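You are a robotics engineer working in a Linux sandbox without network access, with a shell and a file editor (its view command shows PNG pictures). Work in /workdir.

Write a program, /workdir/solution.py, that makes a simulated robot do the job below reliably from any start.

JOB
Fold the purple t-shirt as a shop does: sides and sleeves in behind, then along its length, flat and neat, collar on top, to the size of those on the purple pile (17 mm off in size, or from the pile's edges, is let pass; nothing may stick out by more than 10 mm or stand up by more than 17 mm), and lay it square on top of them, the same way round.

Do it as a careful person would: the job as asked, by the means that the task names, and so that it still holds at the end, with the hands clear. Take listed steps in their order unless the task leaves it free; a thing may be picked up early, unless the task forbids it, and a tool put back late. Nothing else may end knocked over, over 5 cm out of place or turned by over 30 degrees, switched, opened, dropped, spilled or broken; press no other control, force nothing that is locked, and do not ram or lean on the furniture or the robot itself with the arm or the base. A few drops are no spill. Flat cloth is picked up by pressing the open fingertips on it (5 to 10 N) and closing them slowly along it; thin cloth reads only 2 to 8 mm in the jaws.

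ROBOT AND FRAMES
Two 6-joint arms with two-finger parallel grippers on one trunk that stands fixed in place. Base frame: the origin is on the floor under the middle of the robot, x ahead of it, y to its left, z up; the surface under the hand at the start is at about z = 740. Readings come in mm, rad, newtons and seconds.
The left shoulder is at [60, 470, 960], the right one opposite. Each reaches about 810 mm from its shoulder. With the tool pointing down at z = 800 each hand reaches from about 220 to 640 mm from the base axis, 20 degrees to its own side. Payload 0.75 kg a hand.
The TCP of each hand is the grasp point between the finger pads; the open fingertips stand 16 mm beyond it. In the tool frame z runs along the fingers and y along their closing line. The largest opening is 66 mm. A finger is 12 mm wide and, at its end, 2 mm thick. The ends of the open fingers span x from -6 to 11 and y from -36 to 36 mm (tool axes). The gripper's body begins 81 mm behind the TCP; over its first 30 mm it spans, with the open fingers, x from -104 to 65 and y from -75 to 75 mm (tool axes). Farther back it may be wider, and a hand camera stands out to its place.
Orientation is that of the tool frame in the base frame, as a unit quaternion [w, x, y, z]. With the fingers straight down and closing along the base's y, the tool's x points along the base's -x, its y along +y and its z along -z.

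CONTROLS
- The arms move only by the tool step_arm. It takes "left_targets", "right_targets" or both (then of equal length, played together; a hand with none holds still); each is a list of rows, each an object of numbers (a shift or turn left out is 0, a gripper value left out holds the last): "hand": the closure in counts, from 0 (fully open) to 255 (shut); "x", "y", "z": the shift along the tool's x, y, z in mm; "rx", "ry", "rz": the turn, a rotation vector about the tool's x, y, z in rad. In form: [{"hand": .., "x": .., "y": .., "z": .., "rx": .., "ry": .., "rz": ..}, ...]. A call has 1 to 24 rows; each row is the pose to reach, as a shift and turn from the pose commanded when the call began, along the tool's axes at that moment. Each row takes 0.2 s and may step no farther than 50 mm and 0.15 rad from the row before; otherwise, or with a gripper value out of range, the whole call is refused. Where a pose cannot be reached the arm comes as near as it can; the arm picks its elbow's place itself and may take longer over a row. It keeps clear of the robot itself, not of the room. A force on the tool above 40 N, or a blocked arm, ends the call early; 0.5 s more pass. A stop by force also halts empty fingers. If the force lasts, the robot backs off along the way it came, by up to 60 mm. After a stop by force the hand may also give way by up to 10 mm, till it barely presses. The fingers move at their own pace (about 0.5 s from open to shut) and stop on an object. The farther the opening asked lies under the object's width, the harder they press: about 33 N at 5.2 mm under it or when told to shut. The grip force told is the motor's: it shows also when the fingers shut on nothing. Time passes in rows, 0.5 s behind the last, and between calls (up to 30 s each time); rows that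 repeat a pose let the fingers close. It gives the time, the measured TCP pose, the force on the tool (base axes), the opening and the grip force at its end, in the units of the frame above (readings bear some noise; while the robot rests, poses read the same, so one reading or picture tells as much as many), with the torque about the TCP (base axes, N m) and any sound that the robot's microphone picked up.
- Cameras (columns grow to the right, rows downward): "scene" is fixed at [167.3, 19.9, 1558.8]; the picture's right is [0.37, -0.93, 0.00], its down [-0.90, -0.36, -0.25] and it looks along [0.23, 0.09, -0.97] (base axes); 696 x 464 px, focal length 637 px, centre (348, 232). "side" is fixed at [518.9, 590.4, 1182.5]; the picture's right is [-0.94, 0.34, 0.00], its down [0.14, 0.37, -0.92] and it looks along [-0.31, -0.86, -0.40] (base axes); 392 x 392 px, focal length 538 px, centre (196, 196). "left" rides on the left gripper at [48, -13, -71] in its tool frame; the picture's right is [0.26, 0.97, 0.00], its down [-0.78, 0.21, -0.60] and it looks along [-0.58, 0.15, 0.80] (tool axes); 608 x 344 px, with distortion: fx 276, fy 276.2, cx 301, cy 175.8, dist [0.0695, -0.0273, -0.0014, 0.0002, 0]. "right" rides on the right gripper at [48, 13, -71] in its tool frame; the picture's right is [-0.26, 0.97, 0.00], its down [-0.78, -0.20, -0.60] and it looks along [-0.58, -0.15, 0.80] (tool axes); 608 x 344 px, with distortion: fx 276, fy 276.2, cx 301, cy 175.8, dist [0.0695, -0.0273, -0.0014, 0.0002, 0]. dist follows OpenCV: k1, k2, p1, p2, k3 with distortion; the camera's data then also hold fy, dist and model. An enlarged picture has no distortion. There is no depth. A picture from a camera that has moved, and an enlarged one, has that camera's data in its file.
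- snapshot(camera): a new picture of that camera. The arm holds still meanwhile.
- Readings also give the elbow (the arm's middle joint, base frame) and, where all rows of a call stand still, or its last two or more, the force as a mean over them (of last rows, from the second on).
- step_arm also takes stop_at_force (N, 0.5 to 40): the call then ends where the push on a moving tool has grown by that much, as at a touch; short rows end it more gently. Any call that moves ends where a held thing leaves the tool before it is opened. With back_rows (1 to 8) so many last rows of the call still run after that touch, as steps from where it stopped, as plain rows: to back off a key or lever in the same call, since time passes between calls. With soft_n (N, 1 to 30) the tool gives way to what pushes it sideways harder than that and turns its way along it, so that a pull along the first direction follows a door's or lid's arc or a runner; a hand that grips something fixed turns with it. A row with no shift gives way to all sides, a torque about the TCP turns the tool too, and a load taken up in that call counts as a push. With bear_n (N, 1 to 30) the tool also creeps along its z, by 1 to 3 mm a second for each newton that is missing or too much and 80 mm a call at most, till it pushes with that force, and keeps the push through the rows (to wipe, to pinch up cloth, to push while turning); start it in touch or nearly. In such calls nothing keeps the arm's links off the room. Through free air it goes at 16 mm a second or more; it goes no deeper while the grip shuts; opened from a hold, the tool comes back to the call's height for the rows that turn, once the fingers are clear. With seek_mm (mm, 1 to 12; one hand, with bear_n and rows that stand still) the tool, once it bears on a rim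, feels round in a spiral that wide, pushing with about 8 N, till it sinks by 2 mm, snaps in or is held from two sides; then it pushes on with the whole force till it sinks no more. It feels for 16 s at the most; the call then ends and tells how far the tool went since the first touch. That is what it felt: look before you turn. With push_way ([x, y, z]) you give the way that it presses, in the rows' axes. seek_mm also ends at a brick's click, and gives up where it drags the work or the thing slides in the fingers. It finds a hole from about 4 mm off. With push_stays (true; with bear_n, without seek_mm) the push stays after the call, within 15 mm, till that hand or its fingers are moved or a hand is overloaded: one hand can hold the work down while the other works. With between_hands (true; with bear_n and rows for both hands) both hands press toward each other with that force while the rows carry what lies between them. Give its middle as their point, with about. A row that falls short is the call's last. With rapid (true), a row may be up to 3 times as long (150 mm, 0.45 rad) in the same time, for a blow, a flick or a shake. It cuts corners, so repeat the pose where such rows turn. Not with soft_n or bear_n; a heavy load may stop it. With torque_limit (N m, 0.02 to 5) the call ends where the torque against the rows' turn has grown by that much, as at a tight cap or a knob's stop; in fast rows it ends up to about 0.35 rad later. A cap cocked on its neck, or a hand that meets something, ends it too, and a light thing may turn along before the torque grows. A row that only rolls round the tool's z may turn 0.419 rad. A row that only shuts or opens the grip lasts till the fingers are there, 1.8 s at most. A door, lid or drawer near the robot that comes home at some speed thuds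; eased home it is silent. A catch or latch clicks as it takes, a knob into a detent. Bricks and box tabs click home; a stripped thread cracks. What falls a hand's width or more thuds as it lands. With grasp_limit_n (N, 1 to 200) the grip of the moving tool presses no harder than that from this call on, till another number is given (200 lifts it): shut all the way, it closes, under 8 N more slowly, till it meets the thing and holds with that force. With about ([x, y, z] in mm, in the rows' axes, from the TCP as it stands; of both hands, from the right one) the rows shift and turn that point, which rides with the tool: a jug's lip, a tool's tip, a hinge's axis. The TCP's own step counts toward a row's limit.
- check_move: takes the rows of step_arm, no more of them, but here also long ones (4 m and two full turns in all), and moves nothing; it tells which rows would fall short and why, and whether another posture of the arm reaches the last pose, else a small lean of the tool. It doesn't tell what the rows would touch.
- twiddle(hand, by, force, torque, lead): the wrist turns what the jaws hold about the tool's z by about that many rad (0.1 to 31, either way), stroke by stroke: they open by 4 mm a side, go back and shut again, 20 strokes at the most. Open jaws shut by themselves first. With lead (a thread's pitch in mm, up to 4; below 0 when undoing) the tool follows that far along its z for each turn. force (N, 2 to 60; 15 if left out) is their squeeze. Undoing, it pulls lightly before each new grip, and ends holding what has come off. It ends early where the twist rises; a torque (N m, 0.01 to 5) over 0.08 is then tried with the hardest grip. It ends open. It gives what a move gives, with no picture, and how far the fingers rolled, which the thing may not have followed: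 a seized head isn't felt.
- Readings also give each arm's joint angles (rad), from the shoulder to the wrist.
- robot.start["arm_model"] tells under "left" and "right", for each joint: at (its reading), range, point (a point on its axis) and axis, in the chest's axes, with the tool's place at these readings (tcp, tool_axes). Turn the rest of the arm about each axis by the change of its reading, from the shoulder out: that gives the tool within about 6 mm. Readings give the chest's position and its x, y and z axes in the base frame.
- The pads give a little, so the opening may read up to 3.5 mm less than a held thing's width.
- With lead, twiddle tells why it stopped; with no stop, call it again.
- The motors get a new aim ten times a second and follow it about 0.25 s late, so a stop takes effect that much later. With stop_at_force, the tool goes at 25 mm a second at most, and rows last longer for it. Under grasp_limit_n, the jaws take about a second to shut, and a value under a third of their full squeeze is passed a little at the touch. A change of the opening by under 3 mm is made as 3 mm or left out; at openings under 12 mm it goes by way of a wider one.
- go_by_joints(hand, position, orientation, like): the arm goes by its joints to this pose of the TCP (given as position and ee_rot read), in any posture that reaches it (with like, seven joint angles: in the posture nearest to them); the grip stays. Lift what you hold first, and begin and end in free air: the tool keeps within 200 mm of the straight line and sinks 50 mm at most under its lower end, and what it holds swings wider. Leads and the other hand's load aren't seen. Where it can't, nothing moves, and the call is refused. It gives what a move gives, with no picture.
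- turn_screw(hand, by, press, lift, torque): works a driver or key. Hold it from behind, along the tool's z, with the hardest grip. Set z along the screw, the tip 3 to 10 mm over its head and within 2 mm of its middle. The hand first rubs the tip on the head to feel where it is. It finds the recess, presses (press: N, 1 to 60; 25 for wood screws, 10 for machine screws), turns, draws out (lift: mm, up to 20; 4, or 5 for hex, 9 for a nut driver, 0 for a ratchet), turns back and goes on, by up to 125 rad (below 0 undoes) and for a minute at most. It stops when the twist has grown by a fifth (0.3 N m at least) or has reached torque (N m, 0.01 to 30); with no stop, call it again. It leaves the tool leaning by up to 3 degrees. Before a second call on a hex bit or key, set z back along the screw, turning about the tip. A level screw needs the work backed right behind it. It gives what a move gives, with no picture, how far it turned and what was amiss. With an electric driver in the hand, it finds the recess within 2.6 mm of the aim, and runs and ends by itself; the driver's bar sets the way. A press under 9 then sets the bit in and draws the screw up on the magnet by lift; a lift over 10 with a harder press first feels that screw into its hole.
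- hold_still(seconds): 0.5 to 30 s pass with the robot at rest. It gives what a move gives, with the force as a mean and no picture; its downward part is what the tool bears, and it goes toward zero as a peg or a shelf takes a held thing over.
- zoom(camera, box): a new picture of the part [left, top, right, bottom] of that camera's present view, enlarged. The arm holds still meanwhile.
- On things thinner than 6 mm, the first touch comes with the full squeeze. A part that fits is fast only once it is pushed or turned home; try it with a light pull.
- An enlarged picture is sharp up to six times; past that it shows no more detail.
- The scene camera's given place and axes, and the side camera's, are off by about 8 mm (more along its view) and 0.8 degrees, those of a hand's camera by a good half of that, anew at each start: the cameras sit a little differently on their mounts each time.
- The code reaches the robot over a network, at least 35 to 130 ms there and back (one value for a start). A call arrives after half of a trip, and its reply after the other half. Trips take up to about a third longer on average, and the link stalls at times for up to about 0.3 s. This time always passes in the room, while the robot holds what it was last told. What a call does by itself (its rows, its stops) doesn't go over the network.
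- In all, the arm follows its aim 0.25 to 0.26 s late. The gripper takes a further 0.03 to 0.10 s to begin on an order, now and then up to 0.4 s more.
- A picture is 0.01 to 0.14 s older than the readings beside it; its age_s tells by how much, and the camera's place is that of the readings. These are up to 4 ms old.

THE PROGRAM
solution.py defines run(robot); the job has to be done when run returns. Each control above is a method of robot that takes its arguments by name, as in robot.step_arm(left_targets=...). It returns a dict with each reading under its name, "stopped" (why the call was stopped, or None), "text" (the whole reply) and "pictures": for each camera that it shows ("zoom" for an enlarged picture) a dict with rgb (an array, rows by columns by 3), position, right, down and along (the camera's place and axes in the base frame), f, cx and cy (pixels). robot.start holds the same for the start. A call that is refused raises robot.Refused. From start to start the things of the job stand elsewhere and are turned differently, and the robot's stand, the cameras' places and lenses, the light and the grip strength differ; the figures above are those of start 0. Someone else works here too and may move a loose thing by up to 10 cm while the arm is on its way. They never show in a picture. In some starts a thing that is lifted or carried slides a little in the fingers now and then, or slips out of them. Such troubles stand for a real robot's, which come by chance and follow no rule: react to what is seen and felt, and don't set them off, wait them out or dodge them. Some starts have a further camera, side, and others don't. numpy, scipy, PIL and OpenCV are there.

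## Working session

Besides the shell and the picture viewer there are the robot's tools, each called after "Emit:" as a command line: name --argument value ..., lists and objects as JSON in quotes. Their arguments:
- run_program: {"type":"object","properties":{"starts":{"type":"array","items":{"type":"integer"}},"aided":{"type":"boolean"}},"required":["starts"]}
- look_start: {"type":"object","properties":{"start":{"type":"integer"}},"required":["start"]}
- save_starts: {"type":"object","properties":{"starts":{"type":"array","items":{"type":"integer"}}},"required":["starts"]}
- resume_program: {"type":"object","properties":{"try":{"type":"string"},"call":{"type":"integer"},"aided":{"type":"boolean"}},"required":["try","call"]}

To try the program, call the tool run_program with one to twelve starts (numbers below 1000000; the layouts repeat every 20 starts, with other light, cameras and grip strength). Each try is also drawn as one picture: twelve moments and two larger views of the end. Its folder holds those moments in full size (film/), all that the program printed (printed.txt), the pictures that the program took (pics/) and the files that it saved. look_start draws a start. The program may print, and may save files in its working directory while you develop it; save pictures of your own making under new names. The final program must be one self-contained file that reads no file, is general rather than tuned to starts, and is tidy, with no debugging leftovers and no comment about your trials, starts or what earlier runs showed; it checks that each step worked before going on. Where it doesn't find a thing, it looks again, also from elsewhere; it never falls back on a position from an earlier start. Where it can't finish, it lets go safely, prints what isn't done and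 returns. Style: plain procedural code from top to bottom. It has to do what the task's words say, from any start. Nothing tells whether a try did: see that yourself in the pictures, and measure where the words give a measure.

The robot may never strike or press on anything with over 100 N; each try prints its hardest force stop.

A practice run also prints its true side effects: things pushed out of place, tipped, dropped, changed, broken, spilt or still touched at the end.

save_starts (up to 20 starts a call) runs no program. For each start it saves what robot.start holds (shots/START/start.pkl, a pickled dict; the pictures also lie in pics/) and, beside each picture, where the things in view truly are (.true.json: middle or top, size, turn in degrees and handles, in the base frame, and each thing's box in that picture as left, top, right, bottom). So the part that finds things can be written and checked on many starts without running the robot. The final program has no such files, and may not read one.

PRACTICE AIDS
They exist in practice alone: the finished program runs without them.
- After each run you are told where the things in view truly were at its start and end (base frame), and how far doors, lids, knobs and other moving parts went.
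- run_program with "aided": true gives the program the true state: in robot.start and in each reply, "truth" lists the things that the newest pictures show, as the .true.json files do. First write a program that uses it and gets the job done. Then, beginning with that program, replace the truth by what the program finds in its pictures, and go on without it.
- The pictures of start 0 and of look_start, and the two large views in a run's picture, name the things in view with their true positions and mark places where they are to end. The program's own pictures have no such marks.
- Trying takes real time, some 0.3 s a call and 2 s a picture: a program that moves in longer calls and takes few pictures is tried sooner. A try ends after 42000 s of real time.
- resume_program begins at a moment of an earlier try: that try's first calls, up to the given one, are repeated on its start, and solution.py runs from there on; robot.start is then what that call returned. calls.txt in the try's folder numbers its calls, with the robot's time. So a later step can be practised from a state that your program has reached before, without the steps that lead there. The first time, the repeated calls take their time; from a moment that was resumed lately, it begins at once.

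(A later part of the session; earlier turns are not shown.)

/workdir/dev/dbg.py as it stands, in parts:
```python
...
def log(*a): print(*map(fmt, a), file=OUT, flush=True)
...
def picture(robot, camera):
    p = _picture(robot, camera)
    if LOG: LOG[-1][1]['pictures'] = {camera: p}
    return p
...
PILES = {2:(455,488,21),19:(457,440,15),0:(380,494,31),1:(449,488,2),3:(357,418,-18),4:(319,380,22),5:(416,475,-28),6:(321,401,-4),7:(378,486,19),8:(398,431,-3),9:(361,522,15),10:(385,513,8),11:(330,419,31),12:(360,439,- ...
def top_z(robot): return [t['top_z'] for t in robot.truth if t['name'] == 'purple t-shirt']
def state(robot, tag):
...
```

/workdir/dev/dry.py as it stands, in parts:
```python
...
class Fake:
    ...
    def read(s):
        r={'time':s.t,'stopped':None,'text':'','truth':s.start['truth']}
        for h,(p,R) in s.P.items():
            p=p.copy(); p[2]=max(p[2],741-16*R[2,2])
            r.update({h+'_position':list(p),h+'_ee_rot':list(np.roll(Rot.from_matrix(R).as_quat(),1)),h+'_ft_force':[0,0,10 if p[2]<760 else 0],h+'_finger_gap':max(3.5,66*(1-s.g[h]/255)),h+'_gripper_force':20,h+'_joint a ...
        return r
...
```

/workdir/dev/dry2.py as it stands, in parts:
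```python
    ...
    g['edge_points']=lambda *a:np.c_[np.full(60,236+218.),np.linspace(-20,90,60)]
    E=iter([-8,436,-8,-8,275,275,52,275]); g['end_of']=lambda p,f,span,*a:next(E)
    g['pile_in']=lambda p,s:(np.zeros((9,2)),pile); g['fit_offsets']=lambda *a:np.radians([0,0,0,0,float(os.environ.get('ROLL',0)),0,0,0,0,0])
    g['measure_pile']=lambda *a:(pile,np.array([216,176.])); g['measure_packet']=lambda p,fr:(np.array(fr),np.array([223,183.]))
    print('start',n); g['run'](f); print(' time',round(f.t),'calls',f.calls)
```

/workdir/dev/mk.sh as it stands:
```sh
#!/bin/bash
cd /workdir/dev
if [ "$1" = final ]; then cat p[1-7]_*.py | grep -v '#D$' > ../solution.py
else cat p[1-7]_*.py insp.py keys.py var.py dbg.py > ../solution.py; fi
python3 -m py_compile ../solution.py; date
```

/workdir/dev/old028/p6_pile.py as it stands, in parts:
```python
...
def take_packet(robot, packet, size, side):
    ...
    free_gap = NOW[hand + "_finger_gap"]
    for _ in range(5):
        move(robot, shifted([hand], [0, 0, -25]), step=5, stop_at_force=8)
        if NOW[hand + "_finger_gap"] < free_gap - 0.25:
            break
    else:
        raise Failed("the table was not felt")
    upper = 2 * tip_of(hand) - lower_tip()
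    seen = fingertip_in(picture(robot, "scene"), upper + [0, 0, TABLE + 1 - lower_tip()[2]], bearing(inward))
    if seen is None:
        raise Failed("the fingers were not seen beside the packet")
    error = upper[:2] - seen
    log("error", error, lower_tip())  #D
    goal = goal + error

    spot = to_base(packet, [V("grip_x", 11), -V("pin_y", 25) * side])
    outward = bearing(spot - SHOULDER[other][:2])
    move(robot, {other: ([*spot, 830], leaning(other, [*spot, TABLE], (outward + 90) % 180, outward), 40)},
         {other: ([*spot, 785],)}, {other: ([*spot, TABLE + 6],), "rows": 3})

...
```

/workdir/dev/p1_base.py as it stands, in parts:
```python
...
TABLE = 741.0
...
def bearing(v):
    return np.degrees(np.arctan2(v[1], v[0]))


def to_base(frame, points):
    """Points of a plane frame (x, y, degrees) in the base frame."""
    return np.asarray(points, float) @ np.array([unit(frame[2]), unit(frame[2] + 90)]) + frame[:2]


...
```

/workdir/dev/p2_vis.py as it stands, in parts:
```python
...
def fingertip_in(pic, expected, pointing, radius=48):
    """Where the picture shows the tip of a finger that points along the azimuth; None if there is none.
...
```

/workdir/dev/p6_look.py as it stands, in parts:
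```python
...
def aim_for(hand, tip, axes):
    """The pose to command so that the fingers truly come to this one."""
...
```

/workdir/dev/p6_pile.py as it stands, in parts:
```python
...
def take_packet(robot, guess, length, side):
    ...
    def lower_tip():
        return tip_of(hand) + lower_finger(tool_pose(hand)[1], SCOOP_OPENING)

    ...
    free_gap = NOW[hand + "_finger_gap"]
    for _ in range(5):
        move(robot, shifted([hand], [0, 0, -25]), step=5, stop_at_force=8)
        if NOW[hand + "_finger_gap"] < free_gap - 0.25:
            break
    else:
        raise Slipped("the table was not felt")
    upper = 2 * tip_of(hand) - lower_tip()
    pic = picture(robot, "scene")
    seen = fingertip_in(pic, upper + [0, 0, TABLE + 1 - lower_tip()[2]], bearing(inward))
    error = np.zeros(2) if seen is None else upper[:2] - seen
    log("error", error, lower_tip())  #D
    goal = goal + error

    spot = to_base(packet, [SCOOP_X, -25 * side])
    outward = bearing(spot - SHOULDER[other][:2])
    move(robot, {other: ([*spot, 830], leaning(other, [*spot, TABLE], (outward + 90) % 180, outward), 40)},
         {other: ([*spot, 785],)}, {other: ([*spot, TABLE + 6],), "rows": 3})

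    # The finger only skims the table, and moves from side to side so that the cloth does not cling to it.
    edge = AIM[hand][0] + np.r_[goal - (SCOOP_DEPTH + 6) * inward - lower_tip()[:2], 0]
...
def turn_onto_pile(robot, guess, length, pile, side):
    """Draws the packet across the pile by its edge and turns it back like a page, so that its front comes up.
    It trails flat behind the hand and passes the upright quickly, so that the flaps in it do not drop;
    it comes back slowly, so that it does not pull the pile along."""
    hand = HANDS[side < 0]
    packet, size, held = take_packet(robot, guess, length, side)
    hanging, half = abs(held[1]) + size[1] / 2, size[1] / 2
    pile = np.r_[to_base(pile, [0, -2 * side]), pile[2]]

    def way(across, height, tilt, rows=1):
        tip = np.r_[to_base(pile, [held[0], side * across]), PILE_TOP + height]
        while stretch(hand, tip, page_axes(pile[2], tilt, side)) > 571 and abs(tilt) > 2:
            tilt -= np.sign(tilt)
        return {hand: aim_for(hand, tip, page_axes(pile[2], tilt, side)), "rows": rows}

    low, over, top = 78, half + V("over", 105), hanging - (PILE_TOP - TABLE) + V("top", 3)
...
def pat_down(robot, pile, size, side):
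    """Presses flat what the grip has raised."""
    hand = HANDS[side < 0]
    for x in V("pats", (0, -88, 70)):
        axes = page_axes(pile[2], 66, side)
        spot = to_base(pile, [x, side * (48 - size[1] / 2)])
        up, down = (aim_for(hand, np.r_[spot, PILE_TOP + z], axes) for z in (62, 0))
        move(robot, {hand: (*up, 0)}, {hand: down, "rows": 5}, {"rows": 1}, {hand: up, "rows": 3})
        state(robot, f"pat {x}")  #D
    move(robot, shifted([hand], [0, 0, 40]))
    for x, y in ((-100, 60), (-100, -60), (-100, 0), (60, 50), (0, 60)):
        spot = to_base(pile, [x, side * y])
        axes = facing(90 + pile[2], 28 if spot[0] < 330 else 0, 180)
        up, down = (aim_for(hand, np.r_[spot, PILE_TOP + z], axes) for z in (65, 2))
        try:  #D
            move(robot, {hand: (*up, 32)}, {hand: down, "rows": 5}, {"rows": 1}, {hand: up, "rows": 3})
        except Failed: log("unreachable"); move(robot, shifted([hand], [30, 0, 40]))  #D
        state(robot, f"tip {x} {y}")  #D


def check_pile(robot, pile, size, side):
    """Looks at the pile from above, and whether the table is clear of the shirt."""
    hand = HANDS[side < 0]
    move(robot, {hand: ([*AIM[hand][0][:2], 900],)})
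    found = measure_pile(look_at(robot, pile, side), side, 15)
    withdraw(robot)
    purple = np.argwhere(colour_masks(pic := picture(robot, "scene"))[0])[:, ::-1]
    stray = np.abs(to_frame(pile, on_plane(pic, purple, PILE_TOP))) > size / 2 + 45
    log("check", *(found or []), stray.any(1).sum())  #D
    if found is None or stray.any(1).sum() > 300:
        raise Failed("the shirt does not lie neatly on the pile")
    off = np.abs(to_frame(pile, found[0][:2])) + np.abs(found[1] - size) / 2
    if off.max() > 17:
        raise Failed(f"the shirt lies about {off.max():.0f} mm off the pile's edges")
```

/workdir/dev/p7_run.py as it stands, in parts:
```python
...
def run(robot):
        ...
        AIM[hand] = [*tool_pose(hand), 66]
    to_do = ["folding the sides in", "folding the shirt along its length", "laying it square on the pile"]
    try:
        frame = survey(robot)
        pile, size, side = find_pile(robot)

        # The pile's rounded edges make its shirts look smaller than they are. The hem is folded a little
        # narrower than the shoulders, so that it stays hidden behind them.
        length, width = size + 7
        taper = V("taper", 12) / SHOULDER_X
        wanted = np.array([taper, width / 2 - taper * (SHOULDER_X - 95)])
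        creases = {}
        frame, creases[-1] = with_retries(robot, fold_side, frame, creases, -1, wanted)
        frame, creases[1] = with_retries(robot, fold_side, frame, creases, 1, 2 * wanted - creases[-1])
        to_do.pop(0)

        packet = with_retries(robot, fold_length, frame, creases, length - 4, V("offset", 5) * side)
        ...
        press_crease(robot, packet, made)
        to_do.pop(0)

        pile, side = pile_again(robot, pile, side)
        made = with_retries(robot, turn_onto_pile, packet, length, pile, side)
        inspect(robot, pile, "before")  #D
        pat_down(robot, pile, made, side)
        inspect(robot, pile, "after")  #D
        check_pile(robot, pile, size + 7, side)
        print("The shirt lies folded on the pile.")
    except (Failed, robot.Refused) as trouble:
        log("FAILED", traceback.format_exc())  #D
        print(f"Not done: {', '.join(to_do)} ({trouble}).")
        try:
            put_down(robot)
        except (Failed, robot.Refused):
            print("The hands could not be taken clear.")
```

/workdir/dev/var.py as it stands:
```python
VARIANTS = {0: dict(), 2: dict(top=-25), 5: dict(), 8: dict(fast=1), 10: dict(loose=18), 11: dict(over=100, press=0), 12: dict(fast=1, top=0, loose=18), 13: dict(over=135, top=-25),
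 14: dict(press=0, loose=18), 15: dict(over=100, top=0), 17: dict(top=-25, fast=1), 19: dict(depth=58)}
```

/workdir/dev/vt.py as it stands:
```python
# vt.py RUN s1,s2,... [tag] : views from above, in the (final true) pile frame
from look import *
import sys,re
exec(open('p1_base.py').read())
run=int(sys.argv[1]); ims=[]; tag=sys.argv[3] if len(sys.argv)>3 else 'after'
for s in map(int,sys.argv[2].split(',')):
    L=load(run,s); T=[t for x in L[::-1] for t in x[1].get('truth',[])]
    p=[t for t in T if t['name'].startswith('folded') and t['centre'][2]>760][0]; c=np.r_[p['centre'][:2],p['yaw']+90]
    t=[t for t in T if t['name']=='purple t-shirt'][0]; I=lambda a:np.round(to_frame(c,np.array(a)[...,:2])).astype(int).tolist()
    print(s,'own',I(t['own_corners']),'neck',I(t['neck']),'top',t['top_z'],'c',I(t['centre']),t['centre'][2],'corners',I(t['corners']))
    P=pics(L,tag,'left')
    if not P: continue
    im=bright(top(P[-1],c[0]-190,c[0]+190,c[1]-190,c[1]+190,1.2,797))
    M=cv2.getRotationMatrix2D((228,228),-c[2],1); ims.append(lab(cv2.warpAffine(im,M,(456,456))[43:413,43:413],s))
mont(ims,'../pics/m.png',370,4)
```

```bash
cd /workdir/dev; python3 - <<'E'
def sub(f,a,b):
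    s=open(f).read(); assert s.count(a)==1,(f,a,s.count(a)); open(f,'w').write(s.replace(a,b))
sub('p6_pile.py','''    pic = picture(robot, "scene")
    seen = fingertip_in(pic, upper + [0, 0, TABLE + 1 - lower_tip()[2]], bearing(inward))
    error = np.zeros(2) if seen is None else upper[:2] - seen
    log("error", error, lower_tip())  #D
''','''    seen = fingertip_in(picture(robot, "scene"), upper + [0, 0, TABLE + 1 - lower_tip()[2]], bearing(inward))
    error = (aim_for(hand, upper, axes)[0] - upper)[:2] if seen is None else upper[:2] - seen
    log("error", error, lower_tip(), seen is None)  #D
''')
sub('p6_pile.py','to_base(pile, [0, -2 * side])','to_base(pile, [-1, -2 * side])')
sub('p7_run.py','length, width = size + 7','length, width = size = size + [4, 7]')
sub('p7_run.py','check_pile(robot, pile, size + 7, side)','check_pile(robot, pile, size, side)')
sub('dry2.py','''    E=iter([-8,436,-8,-8,275,275,52,275]); g['end_of']=lambda p,f,span,*a:next(E)''','''    g['end_of']=lambda p,f,span,*a:-4; g['collar_of']=lambda p,f,e,*a:e''')
sub('dry2.py','''lambda p,fr:(np.array(fr)''','''lambda p,fr,*a:(np.array(fr)''')
sub('dry2.py','''np.array([216,176.])''','''np.array([219,176.])''')
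open('var.py','w').write('''VARIANTS = {903: dict(), 921: dict(slow=2), 918: dict(top=18, over=100), 905: dict(slow=2, top=18, over=100), 923: dict(slower=1), 928: dict(slow=2, slower=1),
 2: dict(), 11: dict(slow=2), 12: dict(top=-10, over=115), 14: dict(slower=3), 19: dict(), 17: dict(slow=2)}
''')
E
./mk.sh; CL=3 python3 dry2.py 3 2 11 17 6 4 18 9 5 2>&1 | cut -c1-170 | tail -50; grep -h "^drawn" /tmp/dry/out.txt
```

```text
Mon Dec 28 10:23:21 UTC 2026
sol:873: RuntimeWarning: invalid value encountered in cast
sol:873: RuntimeWarning: invalid value encountered in cast
sol:873: RuntimeWarning: invalid value encountered in cast
sol:873: RuntimeWarning: invalid value encountered in cast
sol:873: RuntimeWarning: invalid value encountered in cast
sol:873: RuntimeWarning: invalid value encountered in cast
start 3
  call 37 run>with_retries>fold_side>withdraw left to [280. 310. 950.] err 0 jmargin 0.35 wrist 543 q6 0.22 clear 116
  call 71 run>pat_down left to [260. 404. 844.] err 0 jmargin 0.59 wrist 305 q6 1.23 clear -12
Not done: laying it square on the pile (the shirt does not lie neatly on the pile).
 time 176 calls 85
start 2
  call 37 run>with_retries>fold_side>withdraw left to [280. 310. 950.] err 0 jmargin 0.35 wrist 543 q6 0.22 clear 116
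Not done: laying it square on the pile (the shirt does not lie neatly on the pile).
 time 176 calls 85
start 11
  call 37 run>with_retries>fold_side>withdraw left to [280. 310. 950.] err 0 jmargin 0.35 wrist 543 q6 0.22 clear 116
Not done: laying it square on the pile (the shirt does not lie neatly on the pile).
 time 174 calls 85
start 17
  call 37 run>with_retries>fold_side>withdraw left to [280. 310. 950.] err 0 jmargin 0.35 wrist 543 q6 0.22 clear 116
  call 71 run>pat_down left to [215. 469. 844.] err 0 jmargin 0.50 wrist 254 q6 1.14 clear -44
Not done: laying it square on the pile (the shirt does not lie neatly on the pile).
 time 177 calls 85
start 6
  call 37 run>with_retries>fold_side>withdraw left to [280. 310. 950.] err 0 jmargin 0.35 wrist 543 q6 0.22 clear 116
  call 71 run>pat_down left to [230. 364. 844.] err 0 jmargin 0.54 wrist 351 q6 1.40 clear -28
Not done: laying it square on the pile (the shirt does not lie neatly on the pile).
 time 175 calls 85
start 4
  call 37 run>with_retries>fold_side>withdraw left to [280. 310. 950.] err 0 jmargin 0.35 wrist 543 q6 0.22 clear 116
Not done: laying it square on the pile (the shirt does not lie neatly on the pile).
 time 174 calls 85
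start 18
  call 37 run>with_retries>fold_side>withdraw left to [280. 310. 950.] err 0 jmargin 0.35 wrist 543 q6 0.22 clear 116
Not done: laying it square on the pile (the shirt does not lie neatly on the pile).
 time 177 calls 85
start 9
  call 37 run>with_retries>fold_side>withdraw left to [280. 310. 950.] err 0 jmargin 0.35 wrist 543 q6 0.22 clear 116
Not done: laying it square on the pile (the shirt does not lie neatly on the pile).
 time 176 calls 85
start 5
  call 37 run>with_retries>fold_side>withdraw left to [280. 310. 950.] err 0 jmargin 0.35 wrist 543 q6 0.22 clear 116
Not done: laying it square on the pile (the shirt does not lie neatly on the pile).
 time 178 calls 85
drawn [246.0, 9.9, 1.1] 245.0 245.0 60.0
```

```bash
cd /workdir/dev; sed -i 's/V("pats", (0, -88, 70))/V("pats", (0, 65))/' p6_pile.py; ./mk.sh; CL=3 python3 dry2.py 3 17 6 2>&1 | grep call | cut -c1-170
```

```text
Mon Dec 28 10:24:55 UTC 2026
  call 37 run>with_retries>fold_side>withdraw left to [280. 310. 950.] err 0 jmargin 0.35 wrist 543 q6 0.22 clear 116
 time 173 calls 84
  call 37 run>with_retries>fold_side>withdraw left to [280. 310. 950.] err 0 jmargin 0.35 wrist 543 q6 0.22 clear 116
 time 174 calls 84
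  call 37 run>with_retries>fold_side>withdraw left to [280. 310. 950.] err 0 jmargin 0.35 wrist 543 q6 0.22 clear 116
 time 172 calls 84
```

Emit:
run_program --starts '[903,921,918,905,923,928,2,11,12,14,19,17]' --aided true

```text
start 903: the program ran to its end; ended at 189 s after 140 calls; force stops 0; side effects: none; picture: runs/031_start903/film.png
truly, at the start (base frame, mm): purple t-shirt middle [431.0, 20.0, 742.0], its own corners (two of the hem, then the upper outer ends) [[200.0, -147.0, 742.0], [200.0, 186.0, 742.0], [546.0, 272.0, 743.0], [546.0, -232.0, 743.0]], the middle of its top edge [634.0, 20.0, 742.0], 100% lying open; folded purple t-shirt middle [357.0, 418.0, 771.0], turned -108.0 degrees; folded purple t-shirt middle [363.0, 409.0, 750.0], turned -111.0 degrees
truly, at the end (base frame, mm): purple t-shirt middle [340.0, 437.0, 789.0], its own corners (two of the hem, then the upper outer ends) [[463.0, 473.0, 775.0], [402.0, 350.0, 789.0], [376.0, 446.0, 786.0], [403.0, 449.0, 786.0]], the middle of its top edge [446.0, 403.0, 783.0], 30% lying open; folded purple t-shirt middle [351.0, 397.0, 771.0], turned -107.0 degrees; folded purple t-shirt middle [363.0, 409.0, 750.0], turned -111.0 degrees; confetti tube middle [570.0, -474.0, 845.0], turned -95.0 degrees; bubble tub middle [568.0, -467.0, 1172.0], turned -89.0 degrees; confetti tube middle [575.0, -557.0, 845.0], turned -88.0 degrees
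The shirt lies folded on the pile.

start 921: the program ran to its end; ended at 197 s after 145 calls; force stops 0; side effects: none; picture: runs/031_start921/film.png
truly, at the start (base frame, mm): purple t-shirt middle [431.0, 20.0, 742.0], its own corners (two of the hem, then the upper outer ends) [[200.0, -147.0, 742.0], [200.0, 186.0, 742.0], [546.0, 272.0, 743.0], [546.0, -232.0, 743.0]], the middle of its top edge [634.0, 20.0, 742.0], 100% lying open; bubble tub middle [568.0, -467.0, 1172.0], turned -89.0 degrees
truly, at the end (base frame, mm): purple t-shirt middle [428.0, 491.0, 791.0], its own corners (two of the hem, then the upper outer ends) [[543.0, 547.0, 788.0], [527.0, 464.0, 788.0], [471.0, 536.0, 789.0], [442.0, 444.0, 795.0]], the middle of its top edge [532.0, 499.0, 788.0], 27% lying open; folded purple t-shirt middle [467.0, 489.0, 771.0], turned -88.0 degrees; folded purple t-shirt middle [478.0, 482.0, 750.0], turned -91.0 degrees; confetti tube middle [570.0, -474.0, 845.0], turned -95.0 degrees; bubble tub middle [568.0, -467.0, 1172.0], turned -89.0 degrees; confetti tube middle [575.0, -557.0, 845.0], turned -88.0 degrees
The shirt lies folded on the pile.

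start 918: the program ran to its end; ended at 194 s after 139 calls; force stops 0; side effects: none; picture: runs/031_start918/film.png
truly, at the start (base frame, mm): purple t-shirt middle [431.0, 20.0, 742.0], its own corners (two of the hem, then the upper outer ends) [[200.0, -147.0, 742.0], [200.0, 186.0, 742.0], [546.0, 272.0, 743.0], [546.0, -232.0, 743.0]], the middle of its top edge [634.0, 20.0, 742.0], 100% lying open; folded purple t-shirt middle [463.0, 511.0, 771.0], turned -79.0 degrees; folded purple t-shirt middle [476.0, 512.0, 750.0], turned -81.0 degrees
truly, at the end (base frame, mm): purple t-shirt middle [454.0, 509.0, 792.0], its own corners (two of the hem, then the upper outer ends) [[545.0, 627.0, 786.0], [562.0, 498.0, 788.0], [474.0, 567.0, 788.0], [488.0, 476.0, 796.0]], the middle of its top edge [551.0, 545.0, 791.0], 29% lying open; folded purple t-shirt middle [462.0, 514.0, 771.0], turned -77.0 degrees; folded purple t-shirt middle [476.0, 512.0, 750.0], turned -81.0 degrees; confetti tube middle [570.0, -474.0, 845.0], turned -95.0 degrees; confetti tube middle [575.0, -557.0, 845.0], turned -88.0 degrees
The shirt lies folded on the pile.

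start 905: the program ran to its end; ended at 189 s after 142 calls; force stops 2, the hardest at 40 N; side effects: none; picture: runs/031_start905/film.png
truly, at the start (base frame, mm): purple t-shirt middle [431.0, 20.0, 742.0], its own corners (two of the hem, then the upper outer ends) [[200.0, -147.0, 742.0], [200.0, 186.0, 742.0], [546.0, 272.0, 743.0], [546.0, -232.0, 743.0]], the middle of its top edge [634.0, 20.0, 742.0], 100% lying open; bubble tub middle [568.0, -467.0, 1172.0], turned -89.0 degrees
truly, at the end (base frame, mm): purple t-shirt middle [402.0, 481.0, 792.0], its own corners (two of the hem, then the upper outer ends) [[547.0, 502.0, 792.0], [464.0, 402.0, 791.0], [459.0, 487.0, 789.0], [396.0, 431.0, 798.0]], the middle of its top edge [501.0, 448.0, 789.0], 29% lying open; folded purple t-shirt middle [425.0, 463.0, 771.0], turned -115.0 degrees; folded purple t-shirt middle [430.0, 458.0, 750.0], turned -118.0 degrees; confetti tube middle [570.0, -474.0, 845.0], turned -95.0 degrees; bubble tub middle [568.0, -467.0, 1172.0], turned -89.0 degrees; confetti tube middle [575.0, -557.0, 845.0], turned -88.0 degrees
STOP 160.4 ['_run_code', 'pat_down'] stopped in row 10 (left hand): the force on the tool passed its limit 
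STOP 163.6 ['_run_code', 'pat_down'] stopped in row 9 (left hand): the force on the tool passed its limit a
The shirt lies folded on the pile.

start 923: the program ran to its end; ended at 191 s after 141 calls; force stops 1, the hardest at 45 N; side effects: none; picture: runs/031_start923/film.png
truly, at the start (base frame, mm): purple t-shirt middle [431.0, 20.0, 742.0], its own corners (two of the hem, then the upper outer ends) [[200.0, -147.0, 742.0], [200.0, 186.0, 742.0], [546.0, 272.0, 743.0], [546.0, -232.0, 743.0]], the middle of its top edge [634.0, 20.0, 742.0], 100% lying open; folded purple t-shirt middle [357.0, 418.0, 771.0], turned -108.0 degrees; folded purple t-shirt middle [363.0, 409.0, 750.0], turned -111.0 degrees
truly, at the end (base frame, mm): purple t-shirt middle [329.0, 420.0, 789.0], its own corners (two of the hem, then the upper outer ends) [[463.0, 438.0, 795.0], [395.0, 360.0, 790.0], [395.0, 450.0, 789.0], [321.0, 366.0, 795.0]], the middle of its top edge [433.0, 381.0, 786.0], 28% lying open; folded purple t-shirt middle [376.0, 420.0, 771.0], turned -110.0 degrees; folded purple t-shirt middle [381.0, 410.0, 750.0], turned -112.0 degrees; confetti tube middle [570.0, -474.0, 845.0], turned -95.0 degrees; confetti tube middle [575.0, -557.0, 845.0], turned -88.0 degrees
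STOP 173.1 ['_run_code', 'pat_down'] stopped in row 10 (left hand): the force on the tool passed its limit 
The shirt lies folded on the pile.

start 928: the program ran to its end; ended at 241 s after 181 calls; force stops 0; side effects: none; picture: runs/031_start928/film.png
truly, at the start (base frame, mm): purple t-shirt middle [431.0, 20.0, 742.0], its own corners (two of the hem, then the upper outer ends) [[200.0, -147.0, 742.0], [200.0, 186.0, 742.0], [546.0, 272.0, 743.0], [546.0, -232.0, 743.0]], the middle of its top edge [634.0, 20.0, 742.0], 100% lying open; folded purple t-shirt middle [398.0, 431.0, 771.0], turned -93.0 degrees; folded purple t-shirt middle [408.0, 419.0, 750.0], turned -96.0 degrees
truly, at the end (base frame, mm): purple t-shirt middle [386.0, 428.0, 792.0], its own corners (two of the hem, then the upper outer ends) [[511.0, 523.0, 785.0], [481.0, 394.0, 788.0], [416.0, 464.0, 787.0], [405.0, 379.0, 797.0]], the middle of its top edge [488.0, 429.0, 788.0], 29% lying open; folded purple t-shirt middle [398.0, 431.0, 771.0], turned -93.0 degrees; folded purple t-shirt middle [408.0, 419.0, 750.0], turned -96.0 degrees; confetti tube middle [570.0, -474.0, 845.0], turned -95.0 degrees; confetti tube middle [575.0, -557.0, 845.0], turned -88.0 degrees
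STOP 68.7 ['with_retries', 'fold_side'] stopped in row 4 (left hand): the held thing left the tool; the comman
Trying again: the cloth slipped out of the fingers.
STOP 94.3 ['with_retries', 'fold_side'] stopped in row 9 (left hand): the held thing left the tool; the comman
Trying again: the cloth slipped out of the fingers.
The shirt lies folded on the pile.

start 2: the program ran to its end; ended at 186 s after 140 calls; force stops 0; side effects: none; picture: runs/031_start2/film.png
truly, at the start (base frame, mm): purple t-shirt middle [431.0, 20.0, 742.0], its own corners (two of the hem, then the upper outer ends) [[200.0, -147.0, 742.0], [200.0, 186.0, 742.0], [546.0, 272.0, 743.0], [546.0, -232.0, 743.0]], the middle of its top edge [634.0, 20.0, 742.0], 100% lying open
truly, at the end (base frame, mm): purple t-shirt middle [443.0, 475.0, 792.0], its own corners (two of the hem, then the upper outer ends) [[529.0, 575.0, 788.0], [544.0, 476.0, 793.0], [466.0, 540.0, 791.0], [484.0, 430.0, 797.0]], the middle of its top edge [540.0, 523.0, 788.0], 28% lying open; folded purple t-shirt middle [464.0, 495.0, 771.0], turned -73.0 degrees; folded purple t-shirt middle [474.0, 487.0, 750.0], turned -73.0 degrees; confetti tube middle [570.0, -474.0, 845.0], turned -95.0 degrees
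The shirt lies folded on the pile.

start 11: the program ran to its end; ended at 182 s after 139 calls; force stops 0; side effects: none; picture: runs/031_start11/film.png
truly, at the start (base frame, mm): purple t-shirt middle [431.0, 20.0, 742.0], its own corners (two of the hem, then the upper outer ends) [[200.0, -147.0, 742.0], [200.0, 186.0, 742.0], [546.0, 272.0, 743.0], [546.0, -232.0, 743.0]], the middle of its top edge [634.0, 20.0, 742.0], 100% lying open; folded purple t-shirt middle [330.0, 419.0, 771.0], turned -59.0 degrees; folded purple t-shirt middle [342.0, 414.0, 750.0], turned -61.0 degrees; confetti tube middle [570.0, -474.0, 845.0], turned -95.0 degrees
truly, at the end (base frame, mm): purple t-shirt middle [310.0, 398.0, 794.0], its own corners (two of the hem, then the upper outer ends) [[345.0, 533.0, 783.0], [403.0, 422.0, 787.0], [326.0, 464.0, 797.0], [348.0, 373.0, 796.0]], the middle of its top edge [395.0, 455.0, 783.0], 26% lying open; folded purple t-shirt middle [334.0, 422.0, 771.0], turned -58.0 degrees; folded purple t-shirt middle [346.0, 417.0, 750.0], turned -61.0 degrees; confetti tube middle [570.0, -474.0, 845.0], turned -95.0 degrees; confetti tube middle [575.0, -557.0, 845.0], turned -88.0 degrees
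The shirt lies folded on the pile.

start 12: the program ran to its end; ended at 194 s after 140 calls; force stops 0; side effects: none; picture: runs/031_start12/film.png
truly, at the start (base frame, mm): purple t-shirt middle [431.0, 20.0, 742.0], its own corners (two of the hem, then the upper outer ends) [[200.0, -147.0, 742.0], [200.0, 186.0, 742.0], [546.0, 272.0, 743.0], [546.0, -232.0, 743.0]], the middle of its top edge [634.0, 20.0, 742.0], 100% lying open; folded purple t-shirt middle [360.0, 439.0, 771.0], turned -107.0 degrees; folded purple t-shirt middle [367.0, 430.0, 750.0], turned -110.0 degrees
truly, at the end (base frame, mm): purple t-shirt middle [352.0, 435.0, 793.0], its own corners (two of the hem, then the upper outer ends) [[480.0, 476.0, 789.0], [434.0, 377.0, 789.0], [404.0, 461.0, 787.0], [361.0, 379.0, 795.0]], the middle of its top edge [455.0, 422.0, 786.0], 28% lying open; folded purple t-shirt middle [360.0, 439.0, 771.0], turned -107.0 degrees; folded purple t-shirt middle [367.0, 430.0, 750.0], turned -110.0 degrees; confetti tube middle [570.0, -474.0, 845.0], turned -95.0 degrees; confetti tube middle [575.0, -557.0, 845.0], turned -88.0 degrees
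The shirt lies folded on the pile.

start 14: the program ran to its end; ended at 208 s after 156 calls; force stops 0; side effects: none; picture: runs/031_start14/film.png
truly, at the start (base frame, mm): purple t-shirt middle [431.0, 20.0, 742.0], its own corners (two of the hem, then the upper outer ends) [[200.0, -147.0, 742.0], [200.0, 186.0, 742.0], [546.0, 272.0, 743.0], [546.0, -232.0, 743.0]], the middle of its top edge [634.0, 20.0, 742.0], 100% lying open; folded purple t-shirt middle [461.0, 506.0, 771.0], turned -72.0 degrees; folded purple t-shirt middle [474.0, 506.0, 750.0], turned -75.0 degrees; confetti tube middle [570.0, -474.0, 845.0], turned -95.0 degrees
truly, at the end (base frame, mm): purple t-shirt middle [445.0, 503.0, 792.0], its own corners (two of the hem, then the upper outer ends) [[522.0, 626.0, 786.0], [550.0, 511.0, 788.0], [465.0, 564.0, 788.0], [486.0, 461.0, 795.0]], the middle of its top edge [534.0, 557.0, 795.0], 28% lying open; folded purple t-shirt middle [461.0, 506.0, 771.0], turned -72.0 degrees; folded purple t-shirt middle [474.0, 506.0, 750.0], turned -75.0 degrees; confetti tube middle [570.0, -474.0, 845.0], turned -95.0 degrees; confetti tube middle [575.0, -557.0, 845.0], turned -88.0 degrees
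Trying again: the cloth slipped out of the fingers.
The shirt lies folded on the pile.

start 19: the program ran to its end; ended at 196 s after 139 calls; force stops 0; side effects: none; picture: runs/031_start19/film.png
truly, at the start (base frame, mm): purple t-shirt middle [431.0, 20.0, 742.0], its own corners (two of the hem, then the upper outer ends) [[200.0, -147.0, 742.0], [200.0, 186.0, 742.0], [546.0, 272.0, 743.0], [546.0, -232.0, 743.0]], the middle of its top edge [634.0, 20.0, 742.0], 100% lying open
truly, at the end (base frame, mm): purple t-shirt middle [441.0, 434.0, 793.0], its own corners (two of the hem, then the upper outer ends) [[527.0, 529.0, 787.0], [528.0, 429.0, 785.0], [460.0, 502.0, 790.0], [485.0, 389.0, 802.0]], the middle of its top edge [541.0, 471.0, 783.0], 28% lying open; folded purple t-shirt middle [458.0, 439.0, 771.0], turned -74.0 degrees; folded purple t-shirt middle [470.0, 441.0, 750.0], turned -77.0 degrees; confetti tube middle [570.0, -474.0, 845.0], turned -95.0 degrees; confetti tube middle [575.0, -557.0, 845.0], turned -88.0 degrees
The shirt lies folded on the pile.

start 17: the program ran to its end; ended at 201 s after 140 calls; force stops 0; side effects: none; picture: runs/031_start17/film.png
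truly, at the start (base frame, mm): purple t-shirt middle [431.0, 20.0, 742.0], its own corners (two of the hem, then the upper outer ends) [[200.0, -147.0, 742.0], [200.0, 186.0, 742.0], [546.0, 272.0, 743.0], [546.0, -232.0, 743.0]], the middle of its top edge [634.0, 20.0, 742.0], 100% lying open; confetti tube middle [570.0, -474.0, 845.0], turned -95.0 degrees; bubble tub middle [568.0, -467.0, 1172.0], turned -89.0 degrees; folded purple t-shirt middle [306.0, 505.0, 771.0], turned -95.0 degrees; confetti tube middle [575.0, -557.0, 845.0], turned -88.0 degrees; folded purple t-shirt middle [316.0, 492.0, 750.0], turned -97.0 degrees
truly, at the end (base frame, mm): purple t-shirt middle [278.0, 501.0, 792.0], its own corners (two of the hem, then the upper outer ends) [[407.0, 591.0, 795.0], [368.0, 472.0, 788.0], [324.0, 543.0, 787.0], [297.0, 461.0, 795.0]], the middle of its top edge [380.0, 514.0, 785.0], 28% lying open; folded purple t-shirt middle [307.0, 505.0, 771.0], turned -95.0 degrees; folded purple t-shirt middle [316.0, 492.0, 750.0], turned -97.0 degrees; confetti tube middle [570.0, -474.0, 845.0], turned -95.0 degrees; bubble tub middle [568.0, -467.0, 1172.0], turned -89.0 degrees; confetti tube middle [575.0, -557.0, 845.0], turned -88.0 degrees
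Not done: laying it square on the pile (the shirt does not lie neatly on the pile).
```

```bash
cd /workdir/dev; python3 vt.py 31 903,921,918,905,923,928,2,11,12,14,19,17 before; cat > ps.py <<'E'
import re,glob,sys,numpy as np
exec(open('dbg.py').read().split('def top_z')[0].split('PILES')[-1].join(['PILES','']))
for d in sorted(glob.glob(f'../runs/{int(sys.argv[1]):03d}_start*')):
    s=int(d.split('start')[1]); o=f'{s:4d}'; last=None
    for l in open(d+'/out.txt'):
        m=re.match(r'#(.*) top \[(.*?)\](?: pile \[(.*?)\])?$',l.strip())
        if m:
            o+=f' {m[1].replace(" ","")}:{m[2][1:3]}'
            if m[3]:
                p=np.array(eval(m[3]))[[0,1,3]]+[0,0,90]-PILES[s%20]
                if last is None or np.abs(p-last).max()>1: o+=str(p.astype(int).tolist()).replace(' ',''); last=p
    print(o)
E
python3 ps.py 31; grep -h "^check" ../runs/031*/out.txt
```

```text
903 own [[85, 105], [63, -30], [10, 54], [35, 65]] neck [89, 34] top 813.0 c [-22, 35] 789.0 corners [[-100, 120], [-129, -47], [66, -71], [83, 132]]
921 own [[78, 55], [59, -27], [6, 47], [-27, -44]] neck [65, 8] top 811.0 c [-39, 3] 791.0 corners [[79, 88], [-123, 101], [-138, -75], [51, -94]]
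918 own [[106, 91], [94, -38], [24, 49], [17, -43]] neck [94, 10] top 812.0 c [-9, -3] 792.0 corners [[100, 110], [-108, 73], [-106, -89], [87, -88]]
905 own [[94, 87], [61, -39], [21, 36], [-13, -41]] neck [75, 19] top 813.0 c [-28, 7] 792.0 corners [[-110, 104], [-135, -66], [57, -108], [94, 107]]
923 own [[76, 47], [38, -50], [8, 35], [-33, -70]] neck [67, -17] top 811.0 c [-44, -16] 789.0 corners [[-130, 79], [-143, -88], [48, -114], [75, 69]]
928 own [[108, 98], [85, -33], [16, 34], [10, -52]] neck [90, 3] top 811.0 c [-12, -4] 792.0 corners [[-106, 85], [-110, -92], [82, -99], [106, 108]]
2 own [[86, 58], [71, -42], [15, 42], [0, -68]] neck [81, 5] top 810.0 c [-26, -13] 792.0 corners [[78, 87], [-119, 74], [-123, -99], [75, -99]]
11 own [[68, 88], [59, -37], [15, 40], [-14, -49]] neck [69, -4] top 817.0 c [-33, -8] 794.0 corners [[68, 88], [-107, 87], [-134, -86], [59, -103]]
12 own [[104, 70], [89, -38], [36, 34], [18, -57]] neck [96, 12] top 814.0 c [-6, -6] 793.0 corners [[-100, 79], [-101, -97], [84, -99], [101, 97]]
14 own [[95, 95], [86, -23], [22, 54], [10, -51]] neck [85, 26] top 812.0 c [-16, 2] 792.0 corners [[92, 107], [-118, 84], [-109, -90], [88, -74]]
19 own [[91, 67], [65, -29], [19, 60], [12, -56]] neck [89, 8] top 814.0 c [-18, 0] 793.0 corners [[90, 89], [-107, 86], [-118, -83], [82, -86]]
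17 own [[92, 94], [64, -28], [14, 39], [-6, -45]] neck [72, 15] top 813.0 c [-29, -7] 792.0 corners [[-129, 75], [-118, -103], [68, -94], [87, 107]]
  11 laid:59[0,0,0] out:28 before:28 pat0:24 pat65:24 tip-10060:24 tip-100-60:24 tip-1000:24[4,3,1] tip6050:20 tip060:17 after:17
  12 laid:33[0,0,0] out:21 before:21 pat0:20 pat65:19 tip-10060:17 tip-100-60:18 tip-1000:18 tip6050:16 tip060:14 after:14
  14 laid:40[0,0,0] out:16 before:16 pat0:15 pat65:14 tip-10060:13 tip-100-60:13 tip-1000:13 tip6050:13 tip060:12 after:12
  17 laid:48[0,0,0] out:22 before:22 pat0:16 pat65:15 tip-10060:14 tip-100-60:13 tip-1000:13 tip6050:13 tip060:13 after:13
  19 laid:38[0,-1,1] out:26 before:26 pat0:21 pat65:16 tip-10060:15 tip-100-60:14 tip-1000:14 tip6050:14 tip060:14 after:14
   2 laid:57[-3,8,-1] out:32 before:32 pat0:28 pat65:28 tip-10060:22[9,7,-4] tip-100-60:12 tip-1000:13 tip6050:12 tip060:10 after:10
 903 laid:50[-6,-21,1] out:50 before:50 pat0:44 pat65:43 tip-10060:35 tip-100-60:13 tip-1000:13 tip6050:13 tip060:13 after:13
 905 laid:29[-1,-1,0] out:17 before:17 pat0:17 pat65:17 tip-10060:16[1,-3,-1] tip-100-60:18[14,-7,0] tip-1000:20 tip6050:17 tip060:13[9,-12,3] after:13
 918 laid:41[-2,3,2] out:16 before:16 pat0:16 pat65:16 tip-10060:14 tip-100-60:14 tip-1000:14 tip6050:14 tip060:12 after:12
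 921 laid:33[0,1,0] out:16 before:16 pat0:15 pat65:15 tip-10060:12[7,-3,-2] tip-100-60:14[18,1,0] tip-1000:15 tip6050:14 tip060:11 after:11
 923 laid:40[1,2,-1] out:18 before:18 pat0:18 pat65:18 tip-10060:16 tip-100-60:15[19,2,-2] tip-1000:15 tip6050:13 tip060:11 after:11
 928 laid:32[0,0,0] out:20 before:20 pat0:19 pat65:14 tip-10060:13 tip-100-60:13 tip-1000:13 tip6050:12 tip060:11 after:11
check [325.6, 410.6, 33.5] [234.8, 198.8] 0.0
check [354.8, 429.9, -15.0] [219.1, 198.1] 109.0
check [460.2, 501.2, 22.4] [228.6, 200.4] 0.0
check 39.0
check [461.0, 440.6, 19.0] [222.3, 190.9] 0.0
check [466.8, 489.4, 22.1] [233.2, 192.6] 0.0
check [356.4, 432.0, -15.5] [226.0, 211.2] 0.0
check [419.9, 472.4, -32.8] [235.2, 211.0] 0.0
check [464.4, 503.2, 18.0] [220.3, 203.0] 0.0
check [459.2, 493.7, 1.0] [239.4, 202.0] 0.0
check [364.6, 421.2, -19.2] [237.6, 195.2] 0.0
check [391.0, 428.7, -1.3] [219.2, 201.6] 0.0
```

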